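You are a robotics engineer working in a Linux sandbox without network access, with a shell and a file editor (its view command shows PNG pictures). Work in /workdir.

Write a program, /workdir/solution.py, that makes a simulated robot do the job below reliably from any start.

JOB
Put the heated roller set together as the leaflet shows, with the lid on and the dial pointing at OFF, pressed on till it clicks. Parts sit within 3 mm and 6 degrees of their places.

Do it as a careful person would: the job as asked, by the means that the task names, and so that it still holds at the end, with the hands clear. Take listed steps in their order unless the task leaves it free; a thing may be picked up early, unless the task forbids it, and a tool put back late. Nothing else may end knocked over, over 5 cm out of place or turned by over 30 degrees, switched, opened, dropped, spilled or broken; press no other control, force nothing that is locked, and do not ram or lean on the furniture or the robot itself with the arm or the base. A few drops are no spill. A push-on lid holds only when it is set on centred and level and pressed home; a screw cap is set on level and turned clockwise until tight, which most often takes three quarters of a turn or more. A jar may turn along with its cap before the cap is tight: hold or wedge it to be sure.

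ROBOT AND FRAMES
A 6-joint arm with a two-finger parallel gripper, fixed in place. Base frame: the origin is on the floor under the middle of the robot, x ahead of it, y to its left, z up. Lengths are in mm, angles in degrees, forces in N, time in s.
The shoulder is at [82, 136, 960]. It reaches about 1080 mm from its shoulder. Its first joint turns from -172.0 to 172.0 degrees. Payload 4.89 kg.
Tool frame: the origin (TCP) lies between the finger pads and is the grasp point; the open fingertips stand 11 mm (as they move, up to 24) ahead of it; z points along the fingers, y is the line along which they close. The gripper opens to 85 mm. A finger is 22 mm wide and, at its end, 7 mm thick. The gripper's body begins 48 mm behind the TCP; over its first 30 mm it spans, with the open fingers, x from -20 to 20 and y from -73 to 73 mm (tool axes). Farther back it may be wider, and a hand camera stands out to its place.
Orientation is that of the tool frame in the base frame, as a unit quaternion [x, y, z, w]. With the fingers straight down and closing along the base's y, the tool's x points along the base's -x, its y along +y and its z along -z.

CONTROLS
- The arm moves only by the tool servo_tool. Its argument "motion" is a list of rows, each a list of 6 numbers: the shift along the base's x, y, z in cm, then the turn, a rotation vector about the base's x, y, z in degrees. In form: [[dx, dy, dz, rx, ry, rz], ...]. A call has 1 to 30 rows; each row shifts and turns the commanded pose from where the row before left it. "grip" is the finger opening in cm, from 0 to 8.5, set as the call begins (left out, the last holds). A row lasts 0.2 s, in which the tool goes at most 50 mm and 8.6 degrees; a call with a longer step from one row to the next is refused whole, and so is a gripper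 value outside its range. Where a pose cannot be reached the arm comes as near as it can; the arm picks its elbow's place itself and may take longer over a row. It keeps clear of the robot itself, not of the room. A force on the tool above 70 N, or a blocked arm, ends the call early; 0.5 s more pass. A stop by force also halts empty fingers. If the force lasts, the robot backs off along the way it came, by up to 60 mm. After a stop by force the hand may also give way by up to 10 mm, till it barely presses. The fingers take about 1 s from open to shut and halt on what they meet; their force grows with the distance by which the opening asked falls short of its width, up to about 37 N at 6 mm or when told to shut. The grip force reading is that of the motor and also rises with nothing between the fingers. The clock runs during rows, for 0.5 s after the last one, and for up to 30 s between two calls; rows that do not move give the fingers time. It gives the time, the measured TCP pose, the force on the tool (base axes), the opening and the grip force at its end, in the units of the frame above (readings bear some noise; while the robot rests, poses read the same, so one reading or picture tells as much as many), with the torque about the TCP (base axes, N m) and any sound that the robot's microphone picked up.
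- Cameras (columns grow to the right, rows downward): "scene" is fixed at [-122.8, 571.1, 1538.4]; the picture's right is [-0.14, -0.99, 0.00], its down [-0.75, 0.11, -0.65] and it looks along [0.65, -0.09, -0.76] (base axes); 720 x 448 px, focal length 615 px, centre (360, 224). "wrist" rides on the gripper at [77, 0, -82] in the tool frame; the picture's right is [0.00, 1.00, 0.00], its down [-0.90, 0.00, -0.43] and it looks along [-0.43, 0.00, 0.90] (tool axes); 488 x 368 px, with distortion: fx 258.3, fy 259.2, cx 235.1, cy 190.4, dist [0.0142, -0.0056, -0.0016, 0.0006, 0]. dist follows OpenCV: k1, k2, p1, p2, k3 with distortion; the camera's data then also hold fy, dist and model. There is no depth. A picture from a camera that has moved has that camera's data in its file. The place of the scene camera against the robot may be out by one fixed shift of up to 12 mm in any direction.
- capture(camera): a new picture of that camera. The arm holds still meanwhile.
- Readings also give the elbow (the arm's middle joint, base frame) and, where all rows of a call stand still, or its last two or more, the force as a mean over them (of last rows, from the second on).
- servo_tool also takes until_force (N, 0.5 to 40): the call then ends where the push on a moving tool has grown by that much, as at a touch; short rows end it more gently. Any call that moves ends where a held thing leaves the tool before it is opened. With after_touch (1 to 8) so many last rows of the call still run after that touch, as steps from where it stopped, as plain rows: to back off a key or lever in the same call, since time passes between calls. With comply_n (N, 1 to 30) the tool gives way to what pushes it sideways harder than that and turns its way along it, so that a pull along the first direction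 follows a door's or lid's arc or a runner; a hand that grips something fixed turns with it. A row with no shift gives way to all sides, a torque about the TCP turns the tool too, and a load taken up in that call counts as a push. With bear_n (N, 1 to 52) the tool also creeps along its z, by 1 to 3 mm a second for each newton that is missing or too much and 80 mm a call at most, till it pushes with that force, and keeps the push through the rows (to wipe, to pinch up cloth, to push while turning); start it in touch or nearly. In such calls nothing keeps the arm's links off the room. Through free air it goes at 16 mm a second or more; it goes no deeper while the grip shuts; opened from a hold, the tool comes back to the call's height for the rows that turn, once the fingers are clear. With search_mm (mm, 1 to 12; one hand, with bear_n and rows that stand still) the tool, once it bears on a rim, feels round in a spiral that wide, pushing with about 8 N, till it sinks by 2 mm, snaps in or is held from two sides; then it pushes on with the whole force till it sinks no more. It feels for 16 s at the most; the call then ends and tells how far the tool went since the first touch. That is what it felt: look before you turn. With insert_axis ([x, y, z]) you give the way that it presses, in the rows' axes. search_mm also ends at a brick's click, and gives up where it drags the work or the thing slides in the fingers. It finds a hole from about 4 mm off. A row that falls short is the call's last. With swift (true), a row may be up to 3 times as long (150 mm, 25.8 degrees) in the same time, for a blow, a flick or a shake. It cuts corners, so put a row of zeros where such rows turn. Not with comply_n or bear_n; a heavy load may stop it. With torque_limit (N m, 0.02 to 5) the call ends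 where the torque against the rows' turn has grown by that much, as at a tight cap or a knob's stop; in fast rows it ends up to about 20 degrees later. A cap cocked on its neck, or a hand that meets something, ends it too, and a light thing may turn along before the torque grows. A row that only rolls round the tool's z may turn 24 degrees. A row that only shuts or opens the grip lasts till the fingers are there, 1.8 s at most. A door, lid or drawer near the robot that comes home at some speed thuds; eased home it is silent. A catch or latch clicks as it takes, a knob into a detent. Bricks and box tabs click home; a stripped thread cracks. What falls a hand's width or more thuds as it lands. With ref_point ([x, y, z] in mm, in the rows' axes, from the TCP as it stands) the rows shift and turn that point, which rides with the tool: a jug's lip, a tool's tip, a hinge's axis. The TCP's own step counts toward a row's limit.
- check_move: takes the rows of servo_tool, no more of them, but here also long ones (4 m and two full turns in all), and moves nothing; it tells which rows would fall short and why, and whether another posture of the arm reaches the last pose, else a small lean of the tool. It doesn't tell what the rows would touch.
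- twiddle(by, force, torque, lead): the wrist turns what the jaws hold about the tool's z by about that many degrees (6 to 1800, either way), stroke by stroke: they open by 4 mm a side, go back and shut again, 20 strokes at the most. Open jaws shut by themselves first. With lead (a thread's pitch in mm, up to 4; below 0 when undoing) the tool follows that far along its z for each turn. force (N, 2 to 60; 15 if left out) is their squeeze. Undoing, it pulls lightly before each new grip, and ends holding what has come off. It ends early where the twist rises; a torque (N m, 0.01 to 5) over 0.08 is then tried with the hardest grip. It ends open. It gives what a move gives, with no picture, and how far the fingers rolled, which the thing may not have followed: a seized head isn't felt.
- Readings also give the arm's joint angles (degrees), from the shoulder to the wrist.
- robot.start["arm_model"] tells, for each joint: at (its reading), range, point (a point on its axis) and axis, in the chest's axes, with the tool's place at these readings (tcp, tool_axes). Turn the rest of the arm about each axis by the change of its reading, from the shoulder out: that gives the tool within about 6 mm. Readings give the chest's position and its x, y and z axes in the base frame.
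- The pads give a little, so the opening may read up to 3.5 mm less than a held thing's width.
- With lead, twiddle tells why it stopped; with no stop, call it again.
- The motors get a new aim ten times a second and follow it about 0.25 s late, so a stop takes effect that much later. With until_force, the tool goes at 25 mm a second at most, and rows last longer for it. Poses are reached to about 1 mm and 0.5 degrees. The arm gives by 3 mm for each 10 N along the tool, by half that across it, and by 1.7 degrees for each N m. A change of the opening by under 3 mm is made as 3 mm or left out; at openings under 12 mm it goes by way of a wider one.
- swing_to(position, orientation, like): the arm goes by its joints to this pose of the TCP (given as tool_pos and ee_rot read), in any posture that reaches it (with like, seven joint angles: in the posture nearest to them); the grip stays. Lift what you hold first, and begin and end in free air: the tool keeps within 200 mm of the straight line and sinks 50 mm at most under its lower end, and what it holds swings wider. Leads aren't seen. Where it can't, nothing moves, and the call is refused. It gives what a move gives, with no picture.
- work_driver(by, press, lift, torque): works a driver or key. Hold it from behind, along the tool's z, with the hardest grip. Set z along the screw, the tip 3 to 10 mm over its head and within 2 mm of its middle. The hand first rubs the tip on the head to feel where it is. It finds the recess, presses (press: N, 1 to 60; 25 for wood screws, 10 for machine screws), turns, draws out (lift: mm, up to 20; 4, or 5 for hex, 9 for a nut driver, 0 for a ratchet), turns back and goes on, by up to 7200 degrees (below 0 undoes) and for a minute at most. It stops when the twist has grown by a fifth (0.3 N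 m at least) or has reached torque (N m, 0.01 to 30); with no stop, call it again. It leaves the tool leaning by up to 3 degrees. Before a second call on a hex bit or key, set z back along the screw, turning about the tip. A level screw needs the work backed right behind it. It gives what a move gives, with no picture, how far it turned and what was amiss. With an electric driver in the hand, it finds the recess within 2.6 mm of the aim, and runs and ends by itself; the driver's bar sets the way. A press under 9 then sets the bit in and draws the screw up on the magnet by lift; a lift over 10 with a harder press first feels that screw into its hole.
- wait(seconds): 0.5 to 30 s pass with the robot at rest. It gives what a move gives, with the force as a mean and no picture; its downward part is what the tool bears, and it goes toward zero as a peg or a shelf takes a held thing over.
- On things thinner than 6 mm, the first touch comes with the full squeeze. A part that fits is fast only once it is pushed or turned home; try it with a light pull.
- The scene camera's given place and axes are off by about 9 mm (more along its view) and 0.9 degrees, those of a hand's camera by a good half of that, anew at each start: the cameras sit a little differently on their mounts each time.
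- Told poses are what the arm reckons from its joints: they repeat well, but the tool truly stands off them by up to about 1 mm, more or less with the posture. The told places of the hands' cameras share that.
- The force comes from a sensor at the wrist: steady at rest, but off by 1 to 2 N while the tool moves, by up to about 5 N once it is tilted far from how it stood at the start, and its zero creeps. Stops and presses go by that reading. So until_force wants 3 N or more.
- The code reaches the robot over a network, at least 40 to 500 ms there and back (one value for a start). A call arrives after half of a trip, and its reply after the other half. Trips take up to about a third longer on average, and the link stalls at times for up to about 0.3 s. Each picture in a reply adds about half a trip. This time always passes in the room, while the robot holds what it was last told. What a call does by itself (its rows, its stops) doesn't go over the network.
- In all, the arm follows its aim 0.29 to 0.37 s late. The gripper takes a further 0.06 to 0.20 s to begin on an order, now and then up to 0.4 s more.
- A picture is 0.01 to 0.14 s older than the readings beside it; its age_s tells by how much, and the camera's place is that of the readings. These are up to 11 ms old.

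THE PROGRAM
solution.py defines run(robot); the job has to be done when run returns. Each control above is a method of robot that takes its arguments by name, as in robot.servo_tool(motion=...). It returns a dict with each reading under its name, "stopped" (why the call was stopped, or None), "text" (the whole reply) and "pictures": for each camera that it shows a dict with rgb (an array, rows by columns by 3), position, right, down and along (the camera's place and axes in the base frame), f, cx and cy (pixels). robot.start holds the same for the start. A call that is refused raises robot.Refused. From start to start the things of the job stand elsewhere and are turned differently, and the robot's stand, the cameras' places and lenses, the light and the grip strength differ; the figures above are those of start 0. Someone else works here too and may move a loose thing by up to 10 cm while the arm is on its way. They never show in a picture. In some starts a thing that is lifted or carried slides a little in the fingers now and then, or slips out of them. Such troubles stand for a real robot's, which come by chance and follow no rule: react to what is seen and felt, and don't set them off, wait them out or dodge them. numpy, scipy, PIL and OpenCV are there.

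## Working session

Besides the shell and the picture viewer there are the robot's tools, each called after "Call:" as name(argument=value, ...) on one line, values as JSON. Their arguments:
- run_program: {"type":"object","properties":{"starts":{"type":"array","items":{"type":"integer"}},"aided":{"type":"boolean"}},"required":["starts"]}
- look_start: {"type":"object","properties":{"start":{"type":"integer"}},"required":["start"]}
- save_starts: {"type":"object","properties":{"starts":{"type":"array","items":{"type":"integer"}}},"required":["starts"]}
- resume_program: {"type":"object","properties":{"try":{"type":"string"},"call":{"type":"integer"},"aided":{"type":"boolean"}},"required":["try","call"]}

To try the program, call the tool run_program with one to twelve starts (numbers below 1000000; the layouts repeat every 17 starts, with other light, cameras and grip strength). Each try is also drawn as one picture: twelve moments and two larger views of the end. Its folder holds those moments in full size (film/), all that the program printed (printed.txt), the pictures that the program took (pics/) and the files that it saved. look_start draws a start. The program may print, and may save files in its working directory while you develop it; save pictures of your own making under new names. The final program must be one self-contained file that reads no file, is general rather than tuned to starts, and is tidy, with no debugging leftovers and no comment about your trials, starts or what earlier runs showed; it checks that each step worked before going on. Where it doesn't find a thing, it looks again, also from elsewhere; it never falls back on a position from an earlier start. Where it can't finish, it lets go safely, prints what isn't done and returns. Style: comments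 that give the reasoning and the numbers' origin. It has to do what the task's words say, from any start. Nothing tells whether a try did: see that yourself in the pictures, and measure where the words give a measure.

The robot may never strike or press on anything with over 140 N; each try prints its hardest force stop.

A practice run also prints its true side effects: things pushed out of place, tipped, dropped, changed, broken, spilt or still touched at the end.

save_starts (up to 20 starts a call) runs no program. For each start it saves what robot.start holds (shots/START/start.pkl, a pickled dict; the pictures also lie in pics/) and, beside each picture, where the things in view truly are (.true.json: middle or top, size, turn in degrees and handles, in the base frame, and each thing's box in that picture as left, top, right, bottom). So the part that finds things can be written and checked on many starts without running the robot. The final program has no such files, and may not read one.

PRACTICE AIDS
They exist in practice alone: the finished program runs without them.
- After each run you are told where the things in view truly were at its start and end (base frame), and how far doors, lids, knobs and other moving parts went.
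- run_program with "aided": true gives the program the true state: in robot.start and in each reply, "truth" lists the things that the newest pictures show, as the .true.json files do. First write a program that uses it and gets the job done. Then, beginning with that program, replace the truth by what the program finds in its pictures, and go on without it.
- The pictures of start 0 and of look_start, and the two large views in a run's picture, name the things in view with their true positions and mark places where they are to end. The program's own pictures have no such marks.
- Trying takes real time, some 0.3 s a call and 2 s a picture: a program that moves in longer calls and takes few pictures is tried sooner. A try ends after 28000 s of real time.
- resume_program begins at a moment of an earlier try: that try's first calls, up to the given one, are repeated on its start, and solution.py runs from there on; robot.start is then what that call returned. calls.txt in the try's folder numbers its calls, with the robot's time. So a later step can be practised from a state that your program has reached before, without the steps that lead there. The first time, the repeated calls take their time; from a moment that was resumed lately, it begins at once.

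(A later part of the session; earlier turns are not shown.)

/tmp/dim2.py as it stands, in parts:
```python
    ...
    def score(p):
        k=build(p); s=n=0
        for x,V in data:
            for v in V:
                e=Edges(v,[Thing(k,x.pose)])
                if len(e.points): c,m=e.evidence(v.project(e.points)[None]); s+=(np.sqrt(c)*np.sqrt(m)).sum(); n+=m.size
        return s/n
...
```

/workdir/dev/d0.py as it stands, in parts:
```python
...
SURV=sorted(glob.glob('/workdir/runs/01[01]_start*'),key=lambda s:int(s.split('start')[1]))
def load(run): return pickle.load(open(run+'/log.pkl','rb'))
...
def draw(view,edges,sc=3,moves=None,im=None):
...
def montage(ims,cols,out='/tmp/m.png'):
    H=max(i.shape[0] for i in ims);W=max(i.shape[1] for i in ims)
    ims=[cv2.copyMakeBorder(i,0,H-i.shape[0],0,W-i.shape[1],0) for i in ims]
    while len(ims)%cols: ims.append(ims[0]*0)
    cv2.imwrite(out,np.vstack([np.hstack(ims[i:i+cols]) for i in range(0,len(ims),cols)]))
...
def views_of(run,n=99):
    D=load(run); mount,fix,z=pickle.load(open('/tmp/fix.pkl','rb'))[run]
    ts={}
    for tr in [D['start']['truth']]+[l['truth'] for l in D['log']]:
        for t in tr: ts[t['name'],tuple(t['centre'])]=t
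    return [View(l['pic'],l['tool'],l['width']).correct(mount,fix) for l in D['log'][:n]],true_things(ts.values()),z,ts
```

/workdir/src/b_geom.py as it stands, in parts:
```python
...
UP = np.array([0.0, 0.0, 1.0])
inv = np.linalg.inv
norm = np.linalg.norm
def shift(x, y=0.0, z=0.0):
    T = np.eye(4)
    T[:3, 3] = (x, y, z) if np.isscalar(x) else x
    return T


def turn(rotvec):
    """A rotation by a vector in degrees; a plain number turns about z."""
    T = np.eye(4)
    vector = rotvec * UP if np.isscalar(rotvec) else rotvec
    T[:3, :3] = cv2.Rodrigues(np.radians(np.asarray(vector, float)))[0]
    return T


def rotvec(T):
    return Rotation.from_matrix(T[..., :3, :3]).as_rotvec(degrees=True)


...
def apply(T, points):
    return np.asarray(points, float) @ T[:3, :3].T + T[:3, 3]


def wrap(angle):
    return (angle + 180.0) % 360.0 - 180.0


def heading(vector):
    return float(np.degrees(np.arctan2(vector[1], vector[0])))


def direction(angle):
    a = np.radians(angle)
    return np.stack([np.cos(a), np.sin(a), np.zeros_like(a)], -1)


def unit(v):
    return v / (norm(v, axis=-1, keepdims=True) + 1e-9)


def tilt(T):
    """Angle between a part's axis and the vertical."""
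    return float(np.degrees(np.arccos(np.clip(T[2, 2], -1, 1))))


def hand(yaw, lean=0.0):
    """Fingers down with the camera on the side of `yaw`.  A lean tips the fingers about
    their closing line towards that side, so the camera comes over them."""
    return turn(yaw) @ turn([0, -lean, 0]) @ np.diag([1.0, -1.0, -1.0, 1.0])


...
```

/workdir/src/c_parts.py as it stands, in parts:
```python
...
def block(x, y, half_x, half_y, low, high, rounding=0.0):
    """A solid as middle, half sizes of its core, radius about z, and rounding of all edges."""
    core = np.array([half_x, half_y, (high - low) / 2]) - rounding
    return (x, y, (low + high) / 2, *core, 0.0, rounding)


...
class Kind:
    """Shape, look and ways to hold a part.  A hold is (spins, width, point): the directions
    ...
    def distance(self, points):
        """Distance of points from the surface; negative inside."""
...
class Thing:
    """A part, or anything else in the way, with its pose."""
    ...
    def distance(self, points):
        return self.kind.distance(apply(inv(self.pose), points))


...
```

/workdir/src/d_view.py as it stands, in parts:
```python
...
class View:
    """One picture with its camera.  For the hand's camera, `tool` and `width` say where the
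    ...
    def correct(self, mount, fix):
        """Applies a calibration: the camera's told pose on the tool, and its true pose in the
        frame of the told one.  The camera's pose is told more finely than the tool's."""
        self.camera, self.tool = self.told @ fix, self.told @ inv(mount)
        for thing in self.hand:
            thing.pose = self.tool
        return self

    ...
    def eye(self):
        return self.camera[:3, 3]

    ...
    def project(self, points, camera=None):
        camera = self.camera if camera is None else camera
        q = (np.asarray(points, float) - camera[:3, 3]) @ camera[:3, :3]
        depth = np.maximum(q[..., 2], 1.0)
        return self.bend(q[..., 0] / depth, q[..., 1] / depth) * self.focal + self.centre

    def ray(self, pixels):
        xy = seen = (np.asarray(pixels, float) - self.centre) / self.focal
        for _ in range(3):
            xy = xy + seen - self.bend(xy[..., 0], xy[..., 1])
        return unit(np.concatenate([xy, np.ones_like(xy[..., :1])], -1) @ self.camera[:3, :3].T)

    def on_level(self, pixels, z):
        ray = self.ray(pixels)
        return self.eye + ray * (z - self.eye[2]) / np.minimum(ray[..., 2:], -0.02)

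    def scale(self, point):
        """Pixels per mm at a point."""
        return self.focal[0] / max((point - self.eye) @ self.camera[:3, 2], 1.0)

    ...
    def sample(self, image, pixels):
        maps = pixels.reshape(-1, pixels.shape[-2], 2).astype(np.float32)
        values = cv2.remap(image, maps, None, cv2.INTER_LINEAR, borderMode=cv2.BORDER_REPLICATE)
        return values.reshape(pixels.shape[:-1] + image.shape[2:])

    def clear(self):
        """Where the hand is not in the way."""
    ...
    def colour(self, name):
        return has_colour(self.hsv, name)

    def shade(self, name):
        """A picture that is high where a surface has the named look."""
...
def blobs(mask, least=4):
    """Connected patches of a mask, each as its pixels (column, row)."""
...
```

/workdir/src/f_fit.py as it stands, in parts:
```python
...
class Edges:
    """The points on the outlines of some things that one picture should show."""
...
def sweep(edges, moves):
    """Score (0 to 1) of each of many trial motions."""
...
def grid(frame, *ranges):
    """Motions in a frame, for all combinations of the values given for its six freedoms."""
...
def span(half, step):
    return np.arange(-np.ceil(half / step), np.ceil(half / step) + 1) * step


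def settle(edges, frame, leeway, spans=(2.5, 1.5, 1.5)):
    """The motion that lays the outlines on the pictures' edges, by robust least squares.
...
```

```bash
cd /workdir; mv src/g_find.py src/g_calibrate.py; cat > src/h_find.py <<'E'
# ---------------------------------------------------------------- finding the parts

def from_above(view, image, centre, half, cell):
    """A picture laid out on the level of `centre`: values, where they are valid, and places."""
    ticks = span(half, cell)
    points = centre + np.stack(np.broadcast_arrays(ticks, ticks[:, None], 0.0), -1)
    pixels = view.project(points)
    steep = unit(view.eye - points)[..., 2] > 0.5
    valid = view.inside(pixels) & (view.sample(view.clear().astype(np.float32), pixels) > 0.99) & steep
    return view.sample(image, pixels), valid, points


def peaks(score, size, least):
    rows, columns = np.nonzero((score == ndimage.maximum_filter(score, size)) & (score > least))
    return sorted(zip(rows, columns), key=lambda at: -score[at])


def guess_clamps(kind, views, centre, half):
    """A clamp's top is a thin bright ring that all views put in the same place."""
    cell = 1.25
    r = np.hypot(*np.meshgrid(span(26, cell), span(26, cell))).astype(np.float32)
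    ring = lambda at: np.exp(-(r - at) ** 2) / np.exp(-(r - at) ** 2).sum()
    kernel = ring(kind.radius - 1.1) - (ring(kind.radius - 5) + ring(kind.radius + 2.8)) / 2
    total, count = 0, 0.5
    for view in views:
        image, valid, points = from_above(view, np.log(view.rgb[..., 2] + 15), centre + kind.height * UP, half, cell)
        ridge = cv2.morphologyEx(image, cv2.MORPH_TOPHAT, cv2.getStructuringElement(cv2.MORPH_ELLIPSE, (7, 7)))
        whole = cv2.erode(valid.astype(np.uint8), np.ones((19, 19)))
        total = total + cv2.filter2D(np.tanh(ridge / 0.25) * valid, -1, kernel) * whole
        count = count + whole
    return [shift(points[at] - kind.height * UP) for at in peaks(total / count, 21, 0.14)[:5]]


def guess_guard(views, centre, half):
    """The guard is a slate rectangle with a lighter border; either way round, so far."""
    cell = 4.0
    total, count = 0, 0.2
    for view in views:
        image, valid, points = from_above(view, view.shade("slate"), centre + 6 * UP, half, cell)
        if valid.any():
            total, count = total + np.tanh(2 * (image - np.median(image[valid]))) * valid, count + valid
    if np.isscalar(total):
        return []
    offsets = np.stack(np.broadcast_arrays(span(116, cell), span(116, cell)[:, None], 3.0), -1)
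    yaws, scores = np.arange(0, 180, 5), []
    for yaw in yaws:
        gap = (abs(apply(turn(-yaw), offsets)) - GUARD.half)[..., :2].max(-1)
        inside, border = (gap < -2) & (gap > -25), (gap > 3) & (gap < 14)
        scores.append(cv2.filter2D(total / count, -1, inside / inside.sum() - border / border.sum()))
    return [shift(points[at] - 6 * UP) @ turn(yaws[np.argmax(scores, 0)[at]] + flip)
            for at in peaks(np.max(scores, 0), 31, 0.25)[:3] for flip in (0, 180)]


def guess_base(views, table):
    """The base is told by its dark red lamp, and its turn by the marks in line with that."""
    for view in views:
        red = (abs(wrap(view.hsv[..., 0])) < 22) & (view.hsv[..., 1] > 0.3)
        for pixels in blobs(red, 10):
            lamp = view.on_level(pixels.mean(0), table + DECK)
            if 35 < len(pixels) / view.scale(lamp) ** 2 < 130:
                line = lamp + direction(np.arange(0.0, 360.0))[:, None] * np.r_[42:69:1.5, 115:134:1.5][:, None]
                spots = [view.project(line + side * np.cross(UP, unit(line - lamp))) for side in (0, -7, 7)]
                on, left, right = (view.sample(view.shade("dark"), spot) for spot in spots)
                ink = np.tanh((on - np.maximum(left, right)) / 0.15) * view.inside(spots[0])
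                if ink.mean(1).max() > 0.3:
                    yield shift(lamp) @ turn(float(ink.mean(1).argmax())) @ shift(-LAMP)


def guess_coloured(kind, views, table):
    """Rollers, the dial and the lid's handle are patches of colour of a known size."""
    body = kind.outlines[0 if kind is LID else 1].points
    size = np.sort(np.ptp(body, axis=0))
    for view in views:
        for pixels in blobs(ndimage.binary_fill_holes(view.colour(kind.colour)), 30):
            place = view.on_level(pixels.mean(0), table + body[:, 2].mean())
            if 0.5 * size[0] * size[1] < len(pixels) / view.scale(place) ** 2 < 2.5 * size[1] * size[2]:
                points = view.on_level(pixels, place[2])[:, :2]
                longest = np.linalg.eigh(np.cov(points.T))[1][:, 1]
                yield shift(place[0], place[1], table) @ turn(heading(longest))


def guesses(kind, views, centre, half):
    if kind.bore:
        return guess_clamps(kind, views, centre, half)
    if kind is GUARD:
        return guess_guard(views, centre, half)
    return guess_base(views, centre[2]) if kind is BASE else guess_coloured(kind, views, centre[2])


def measure(thing, views, others, reach=0.0, yaws=(0.0,), leeway=(2, 2, 0.3, 0, 0, 3)):
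    """Moves a standing thing to where the pictures show it, searching `reach` mm around it at
    each of the given turns.  Returns how much of its outline was found there (0 to 1)."""
    middle = apply(thing.pose, thing.kind.middle)
    views = [view for view in views if view.inside(view.project(middle), -20)]
    views = sorted(views, key=lambda view: -view.scale(middle))[:4]
    if not views:
        return 0.0
    trace = lambda pose: [Edges(view, [Thing(thing.kind, pose)], others) for view in views]
    step = 1.3 / views[0].scale(middle)
    trials = []
    for yaw in yaws:
        pose = thing.pose @ turn(yaw)
        moves = grid(pose, span(reach, step), span(reach, step), 0, 0, 0, 0)
        scores = sweep(trace(pose), moves)
        trials.append((scores.max(), moves[scores.argmax()] @ pose))
    thing.pose = max(trials, key=lambda trial: trial[0])[1]
    for _ in range(2):
        edges = trace(thing.pose)
        move, found, _ = settle(edges, thing.pose, leeway)
        thing.pose = move @ thing.pose
    return found if max(e.share for e in edges) > (0.2 if thing.kind.bore else 0.3) else 0.0


def find(kind, views, centre, half, others):
    """All standing things of a kind within `half` of `centre` (on the table), best first."""
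    results, tried = [], []
    for pose in guesses(kind, views, centre, half):
        thing = Thing(kind, pose)
        near = lambda other: norm(other[:3, 3] - thing.place) < 14 and (other[:3, 0] @ pose[:3, 0] > 0 or kind is not GUARD)
        taken = any(other.distance(apply(pose, kind.middle)) < 6 or norm(other.place - thing.place) < 25 for other in others)
        if taken or any(map(near, tried)) or abs(thing.place - centre).max() > half:
            continue
        tried.append(pose)
        if kind.bore:
            measure(thing, views, others, 0, np.arange(0, 360, 15))
            found = measure(thing, views, others, 1.5, span(12, 6))
        elif kind is DIAL:
            measure(thing, views, others, 6)
            found = measure(thing, views, others, 0, np.arange(0, 360, 10))
        else:
            found = measure(thing, views, others, 8, (0,) if kind in ROLLERS else span(4, 2) * (3 if kind is LID else 1))
        results.append((found, thing))
    best = []
    for found, thing in sorted(results, key=lambda result: -result[0]):
        if all(norm(thing.place - other.place) > 25 for _, other in best):
            best.append((found, thing))
    return best
E
cat > /tmp/t.py <<'E'
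exec(open('/workdir/dev/d0.py').read())
for run in SURV:
    vs,th,z,_=views_of(run,7); t=time.time(); c=th[0].place*(1,1,0)+z*UP
    others=[];s=''
    for k in [BASE,*ROLLERS,GUARD,LID,DIAL,*CLAMPS]:
        R=find(k,vs,c,520,others); T=[x for x in th if x.kind is k]; s+=' |'+k.name[0]+k.name[-5]
        for f,x in R:
            y=min(T,key=lambda y:norm(y.place-x.place)); d=norm(y.place-x.place); a=wrap(heading(x.pose[:3,0])-heading(y.pose[:3,0]))
            if k is LID: a=wrap(2*a)/2
            if d<8: s+=' %.2f'%f+('' if d<1.3 else '(%.1fmm)'%d)+('' if k in ROLLERS or abs(a)<3 else '(%d°)'%a); others.append(x)
            else: s+=' x%.2f'%f
        n=sum(o.kind is k for o in others)
        if n<len(T): s+=' MISS'
    print(run[-2:],s,'%.0fs'%(time.time()-t))
E
python /tmp/t.py
```

```text
Traceback (most recent call last):
  File "/tmp/t.py", line 6, in <module>
    R=find(k,vs,c,520,others); T=[x for x in th if x.kind is k]; s+=' |'+k.name[0]+k.name[-5]
                                                                                   ~~~~~~^^^^
IndexError: string index out of range
```

```bash
cd /workdir; sed -i "s/k.name\[0\]+k.name\[-5\]/k.name[0]+k.name[-1]/" /tmp/t.py; python /tmp/t.py; cp /tmp/t.py dev/t_find.py
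```

```text
t0  |be 0.93 |lr 0.98 0.98 |mr x0.24 MISS |sr 0.95 0.94 |gd 0.96 x0.29 |ld 0.70 x0.25 x0.25 x0.25 x0.24 x0.22 x0.10 |dl 0.85(-3°) x0.38 x0.35 x0.29 x0.29 x0.25 x0.22 x0.19 x0.11 |lp 0.83 0.79 x0.43 x0.36 |mp 0.76 x0.52 x0.51 |sp 0.80 0.79 15s
t1  |be 0.93 x0.22 |lr 0.98 0.89 |mr 1.00 |sr 0.98 0.98 |gd 1.00 x0.26 x0.23 |ld 0.70 x0.37 x0.29 x0.28 x0.14 x0.12 |dl 0.85 x0.82 x0.19 |lp 0.80(2.2mm)(3°) 0.74 x0.44 x0.36 x0.30 |mp 0.73(1.8mm) x0.51 x0.48 |sp 0.81 0.80 15s
t2  |be 0.88(1.7mm) |lr 0.94 0.94(1.4mm) |mr 0.98(1.9mm) |sr 0.96(1.3mm) 0.93(1.8mm) |gd 0.89 x0.30 |ld 0.63 x0.32 x0.28 x0.24 x0.19 x0.19 |dl 0.82(1.5mm)(-6°) x0.36 x0.27 x0.25 x0.22 x0.06 |lp 0.64(1.4mm)(-21°) 0.62(2.8mm) x0.48 |mp 0.67(2.2mm) x0.51 x0.41 |sp 0.75(2.1mm) 0.64(2.6mm) 12s
t3  |be 0.90 |lr 0.96 0.94 x0.05 |mr 1.00 |sr 0.94 0.91 |gd 0.93 x0.49 x0.33 |ld 0.66 x0.32 x0.30 x0.29 x0.23 x0.17 x0.16 x0.13 |dl 0.87 x0.73 x0.50 x0.26 x0.20 |lp 0.83 0.78 x0.44 |mp 0.79 x0.59 x0.57 |sp 0.76 0.76(1.4mm) 13s
t4  |be 0.87 x0.18 |lr 0.99 0.99 |mr 1.00 |sr 0.99 x0.43 MISS |gd 0.99 x0.26 |ld 0.62 x0.30 x0.25 x0.24 x0.23 x0.14 |dl 0.90 x0.57 x0.35 x0.14 |lp 0.76(-3°) 0.74 x0.50 x0.38 x0.34 |mp 0.70 x0.50 x0.46 |sp 0.82(1.3mm) 0.72 13s
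t5  |be 0.94 |lr 0.99 0.96 |mr 1.00 |sr 0.98 0.92 |gd 0.95 x0.31 |ld 0.71 x0.29 x0.26 x0.22 x0.13 |dl 0.91(-4°) x0.51 x0.47 x0.37 x0.13 |lp 0.80(1.6mm) 0.72(1.6mm) x0.54 x0.41 x0.38 |mp 0.83 x0.47 x0.47 |sp 0.82 0.77 x0.50 13s
t6  |be 0.89 x0.38 x0.30 |lr 0.98 0.90 |mr 0.99 |sr 0.99(1.4mm) 0.96 |gd 0.97 x0.29 |ld 0.67 x0.30 x0.27 x0.25 x0.25 x0.24 x0.13 x0.11 |dl 0.87 x0.78 x0.33 x0.28 x0.15 |lp 0.76 0.75(1.3mm) x0.48 x0.48 x0.37 |mp 0.77 x0.58 x0.45 |sp 0.83(1.6mm) 0.76 x0.41 15s
t7  |be 0.91 |lr 1.00 0.96 |mr 1.00 |sr 0.99 0.98 |gd 0.96(1.4mm) x0.34 |ld 0.61 x0.34 x0.28 x0.26 x0.24 x0.12 x0.12 |dl 0.89 x0.84 x0.31 |lp 0.67 0.57(-37°) x0.42 x0.36 |mp 0.55 x0.51 x0.42 |sp 0.66(1.4mm) 0.62 13s
t8  |be 0.94(1.6mm) |lr 0.99 0.99 |mr 0.99 |sr 0.97 0.93 |gd 0.98 x0.33 |ld 0.62(1.3mm) x0.32 x0.30 x0.29 x0.19 |dl 0.91(-4°) x0.39 x0.31 x0.29 |lp 0.73(1.5mm)(3°) 0.72 x0.45 x0.45 |mp 0.79(1.5mm) x0.59 x0.48 |sp 0.83 0.80(-5°) 12s
t9  |be 0.94 |lr 0.98 0.96 |mr 0.98 |sr 0.96 0.94 |gd 0.98 x0.30 |ld 0.64 x0.30 x0.25 x0.24 x0.17 x0.16 x0.15 |dl 0.91 x0.55 x0.47 x0.47 x0.14 |lp 0.74(7°) 0.71 x0.53 |mp 0.78 x0.49 x0.48 |sp 0.77 0.74(1.8mm) 13s
10  |be 0.97 |lr 1.00 0.95 |mr 1.00 |sr 0.96(1.4mm) 0.92 |gd 0.98 x0.29 |ld 0.60 x0.30 x0.28 x0.27 x0.27 x0.24 x0.12 x0.11 |dl x1.00 0.90(-6°) x0.78 x0.50 x0.32 x0.27 |lp 0.80(3°) 0.72 x0.49 x0.43 |mp 0.75(1.9mm) x0.53 x0.52 |sp 0.72 0.71 15s
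11  |be 0.94 x0.17 |lr 0.99 0.96 x0.23 |mr 1.00 |sr 0.96 0.95 |gd 0.97 x0.31 x0.29 |ld 0.61 x0.35 x0.28 x0.12 x0.12 |dl x0.91 0.89 |lp 0.77 0.68(1.4mm) x0.49 x0.33 |mp 0.72 x0.55 x0.49 |sp 0.71 0.70 13s
13  |be 0.94(1.5mm) |lr 0.99 0.94 |mr 1.00 |sr 0.96(1.4mm) 0.94(1.3mm) x0.00 |gd 0.99(2.0mm) x0.28 |ld 0.68(1.7mm) x0.30 x0.29 x0.28 x0.13 x0.13 |dl 0.92 x0.73 x0.27 |lp 0.78(2.3mm) 0.74(1.5mm) x0.53 x0.38 |mp 0.80 x0.53 x0.51 |sp 0.82 0.79 13s
16  |be 0.93 |lr 1.00 0.93 |mr 1.00 |sr 0.98 0.98 |gd 0.99 x0.30 x0.24 |ld 0.72 x0.34 x0.31 x0.30 x0.29 x0.28 x0.26 x0.26 x0.16 |dl 0.94 x0.73 x0.43 x0.43 x0.41 x0.28 x0.23 x0.11 |lp 0.89 0.85 x0.59 x0.48 x0.43 |mp 0.77 x0.64 x0.63 |sp 0.88 0.88 14s
```

```bash
cd /workdir; cat >> src/h_find.py <<'E'


def find_leaflet(views, centre):
    """The leaflet leans behind the set and is the one tall thing near it.  Its print is matched
    between views; the steep plane that holds most of those points is the board."""
    sift, matcher, features, cloud = cv2.SIFT_create(), cv2.BFMatcher(), [], []
    for view in views:
        grey = cv2.normalize(view.rgb.mean(-1), None, 0, 255, cv2.NORM_MINMAX, cv2.CV_8U)
        spots, looks = sift.detectAndCompute(grey, view.clear().astype(np.uint8))
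        if len(spots) > 1:
            features.append((view, view.ray([spot.pt for spot in spots]), looks))
    for (a, rays_a, looks_a), (b, rays_b, looks_b) in itertools.combinations(features, 2):
        for first, second in matcher.knnMatch(looks_a, looks_b, k=2):
            rays = np.column_stack([rays_a[first.queryIdx], -rays_b[first.trainIdx]])
            if first.distance < 0.8 * second.distance and norm(rays.sum(1)) > 0.12:
                runs, miss, *_ = np.linalg.lstsq(rays, b.eye - a.eye, rcond=None)
                point = a.eye + runs[0] * rays[:, 0]
                if miss.sum() < 2 ** 2 and 10 < point[2] - centre[2] < 350 and norm(point - centre) < 700:
                    cloud.append(point)
    if len(cloud) < 15:
        return None
    cloud = np.array(cloud)
    a, b, c = cloud[np.random.default_rng(0).integers(len(cloud), size=(3, 3000))]
    normals = unit(np.cross(b - a, c - a))
    on = abs(((cloud - a[:, None]) * normals[:, None]).sum(-1)) < 4
    steep = (0.15 < abs(normals[:, 2])) & (abs(normals[:, 2]) < 0.75)
    board = cloud[on[(on.sum(1) * steep).argmax()]]
    board = board[norm(board - np.median(board, 0), axis=1) < 330]
    if len(board) < 15 or np.ptp(board[:, 2]) < 70:
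        return None
    normal = np.linalg.svd(board - board.mean(0))[2][2]
    normal *= np.sign(normal[2])
    along = unit(np.cross(UP, normal))
    pose = shift(board.mean(0))
    pose[:3, :3] = np.column_stack([along, np.cross(normal, along), normal])
    pose = pose @ shift(0, (centre[2] - pose[2, 3]) / pose[2, 1], 0)
    # It is an A3 sheet, 420 by 297, whose print stops 15 mm short of the edges.  The obstacle
    # covers every place that the sheet can have, given the print that was seen.
    left, right = np.percentile(apply(inv(pose), board)[:, 0], (1, 99))
    half = max(405 - (right - left) / 2, 215)
    return Thing(Kind("leaflet", [block((left + right) / 2, 152, half, 152, -8, 1)]), pose)
E
cat > /tmp/t.py <<'E'
exec(open('/workdir/dev/d0.py').read())
for run in SURV:
    vs,th,z,ts=views_of(run,7); t=time.time(); c=th[0].place*(1,1,0)+z*UP
    L=find_leaflet(vs,c); T=[t for t in ts.values() if t['name']=='leaflet'][0]
    if L is None: print(run,None); continue
    m=apply(L.pose,L.kind.middle)
    print(run[-2:],(m-T['centre'])@turn(T['yaw'])[:3,:3],round(heading(L.pose[:3,0])-T['yaw'],1),round(tilt(L.pose),1),L.kind.half,T['size'],'%.1f'%(time.time()-t))
E
python /tmp/t.py
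```

```text
t0 [ 22.24 -20.95  -3.32] -0.4 60.1 [250.02 152.     4.5 ] [420.0, 193.0, 265.0] 0.7
t1 [-32.22 -19.7   -2.57] 0.1 60.2 [233.09 152.     4.5 ] [420.0, 193.0, 265.0] 0.4
t2 [  5.25 -20.4   -1.95] 0.6 60.5 [264.36 152.     4.5 ] [420.0, 193.0, 265.0] 0.3
t3 [  3.4  -20.22  -3.53] 0.3 59.8 [243.92 152.     4.5 ] [420.0, 193.0, 265.0] 0.3
t4 [ -8.88 -19.29  -2.73] -0.5 60.5 [244.22 152.     4.5 ] [420.0, 193.0, 265.0] 0.3
t5 [  4.43 -20.38  -3.16] -0.0 59.9 [286.52 152.     4.5 ] [420.0, 193.0, 265.0] 0.4
t6 [  8.68 -20.05  -2.45] 0.1 60.3 [241.48 152.     4.5 ] [420.0, 193.0, 265.0] 0.4
t7 [ -0.53 -21.05  -3.23] -0.6 60.1 [240.23 152.     4.5 ] [420.0, 193.0, 265.0] 0.3
t8 [ -9.38 -20.09  -3.77] -0.3 60.0 [273.99 152.     4.5 ] [420.0, 193.0, 265.0] 0.4
t9 [  3.37 -19.57  -3.36] -0.2 59.9 [228.93 152.     4.5 ] [420.0, 193.0, 265.0] 0.6
10 [ 80.74 -20.46  -3.95] 0.3 59.5 [319.34 152.     4.5 ] [420.0, 193.0, 265.0] 0.3
11 [  4.15 -19.21  -3.6 ] -0.2 59.9 [215.  152.    4.5] [420.0, 193.0, 265.0] 0.3
13 [ -0.46 -20.07  -2.2 ] -0.3 60.4 [268.08 152.     4.5 ] [420.0, 193.0, 265.0] 0.3
16 [ 13.57 -20.22  -3.07] -0.5 60.1 [252.  152.    4.5] [420.0, 193.0, 265.0] 0.3
```

```bash
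cd /workdir; sed -i 's/(1, 99))/(2, 98))/' src/h_find.py; cat > /tmp/t.py <<'E'
exec(open('/workdir/dev/d0.py').read())
mount,fix,z=pickle.load(open('/tmp/fix.pkl','rb'))[SURV[0]]
ims=[]
for n,k,w,tz,spin,hp in [('guard',GUARD,6,772,270,(0,-26.5)),('rL1',ROLLERS[0],34,796,270,(0,0)),('rM',ROLLERS[1],28,796,270,(0,0)),('rS1',ROLLERS[2],23,796,270,(0,0)),('rS2',ROLLERS[2],23,796,270,(0,0)),
   ('cM',CLAMPS[1],33,783,270,(0,0)),('cL1',CLAMPS[0],39,783,270,(0,0)),('cL2',CLAMPS[0],39,783,90,(0,0)),('cS1',CLAMPS[2],29,783,270,(0,0)),('cS2',CLAMPS[2],29,783,270,(0,0)),('dial',DIAL,26,768,9,(0,0)),('lid',LID,14,839,0,(0,0))]:
    V={c:View(pickle.load(open(f'/workdir/runs/006_start0/{n}_{c}.pkl','rb'))['pictures']['wrist'],np.eye(4),w).correct(mount,fix) for c in 'cde'}
    v=V['c']; pose=v.tool@inv(shift(*hp,tz-740)@hand(spin)); pose=shift(pose[0,3],pose[1,3],740)@turn(heading(pose[:3,0]))
    x=Thing(k,pose); f=measure(x,[v],[],1,span(4,2),leeway=(2,2,.1,0,0,3))
    grip=inv(v.tool)@x.pose; local=shift(*hp,k.holds[0][2][2])@turn(spin)
    s=f'{n} {f:.2f} y={(grip@local)[1,3]:.2f}'
    for c in 'cde':
        v=V[c]; y=Thing(k,v.tool@grip)
        for it in range(2):
            M,f,u=settle([Edges(v,[y])],y.pose@local,(2,.3,2,.3,3,3),(4,2.5,1.5)); y.pose=M@y.pose
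        d=inv(v.tool@grip@turn(spin))@y.pose@turn(spin)
        s+=f' | {f:.2f} {d[:3,3].round(1)} {rotvec(d)[1:].round(1)}'
    print(s,u[[0,2,4,5]])
    if n in('guard','rS1','cM','cL2','dial','lid'): ims.append(draw(v,[Edges(v,[y])],3)[200:1000,400:1050] if k not in (GUARD,LID) else draw(v,[Edges(v,[y])],2)[:,150:800])
montage(ims,3)
E
python /tmp/t.py
```

```text
guard 0.91 y=-0.01 | 0.92 [-0.2  0.  -0.3] [-0.1 -0.1] | 0.82 [-0.5  0.1 -0.5] [-0.2 -0.1] | 0.86 [ 0.6 -0.  -3.6] [-4.9 -0.1] [0.11 0.14 0.18 0.13]
rL1 0.79 y=-0.03 | 0.84 [-0.6  0.2 -1.4] [-0.6  0.7] | 0.82 [-2.8  0.5 -2.3] [0.8 0.5] | 0.89 [ 0.1  0.2 -1.4] [-1.4  2.3] [0.23 0.27 0.23 2.3 ]
rM 0.76 y=-0.01 | 0.85 [-0.6  0.2 -1.3] [-0.6 -2.1] | 0.80 [-0.7  0.2 -1.4] [-0.5 -2.1] | 0.94 [ 0.4  0.1 -1.6] [-2. -0.] [0.32 0.36 0.27 2.46]
rS1 0.84 y=-0.02 | 0.90 [-0.7  0.1 -1.5] [-0.6 -0.6] | 0.88 [-0.5  0.1 -2. ] [-1.2  0.4] | 0.91 [-0.1  0.2 -1.6] [-1.3 -0.2] [0.37 0.43 0.3  2.73]
rS2 0.82 y=-0.07 | 0.91 [-0.6  0.2 -1.9] [-1.1 -1.1] | 0.87 [-0.7  0.2 -1.9] [-1.1 -0.1] | 0.94 [-0.2  0.2 -1.8] [-1.5 -0.1] [0.37 0.43 0.31 2.74]
cM 0.68 y=-0.09 | 0.80 [ 1.5 -0.1  2.4] [2.2 1.9] | 0.75 [ 1.2 -0.1  1.9] [1.5 1.9] | 0.70 [ 0.9 -0.1  1.5] [1.3 6.4] [0.2  0.2  0.3  0.49]
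cL1 0.80 y=-0.06 | 0.77 [ 0.5 -0.1  0.8] [ 0.5 -0.1] | 0.68 [ 0.8 -0.1  1. ] [ 0.4 -1.3] | 0.75 [ 0.5 -0.1  0.6] [0.6 0. ] [0.16 0.16 0.27 0.36]
cL2 0.77 y=-0.06 | 0.79 [0.4 0.  0.9] [0.1 0. ] | 0.80 [0.5 0.1 0.8] [-0.  0.] | 0.78 [0.7 0.1 0.8] [-0.3  1.5] [0.12 0.19 0.18 0.46]
cS1 0.73 y=-0.05 | 0.70 [ 0.  -0.   0.3] [0.8 0.4] | 0.73 [ 0.  -0.   0.3] [ 0.6 -0.2] | 0.73 [ 0.3 -0.1  0.3] [0.  1.1] [0.23 0.24 0.33 0.54]
cS2 0.80 y=-0.03 | 0.80 [-0.  -0.   0.1] [ 0.2 -0. ] | 0.76 [ 0.2 -0.   0.4] [0.6 0.1] | 0.69 [ 1.3 -0.   2.1] [-1.2 -0.1] [0.24 0.23 0.34 0.54]
dial 0.89 y=-0.07 | 0.88 [ 0.5 -0.   0.2] [-2.  0.] | 0.90 [ 0.2 -0.  -0. ] [-1.6  0.3] | 0.90 [-0.1  0.1 -3.2] [-3.9 -3.7] [0.41 0.48 0.95 1.03]
lid 0.74 y=-0.04 | 0.73 [-0.1  0.1 -0.3] [ 0. -0.] | 0.71 [-0.1  0.1 -0.3] [ 0.  -0.1] | 0.69 [-0.2  0.  -0.5] [ 0.2 -0.1] [0.1  0.12 0.13 0.08]
```

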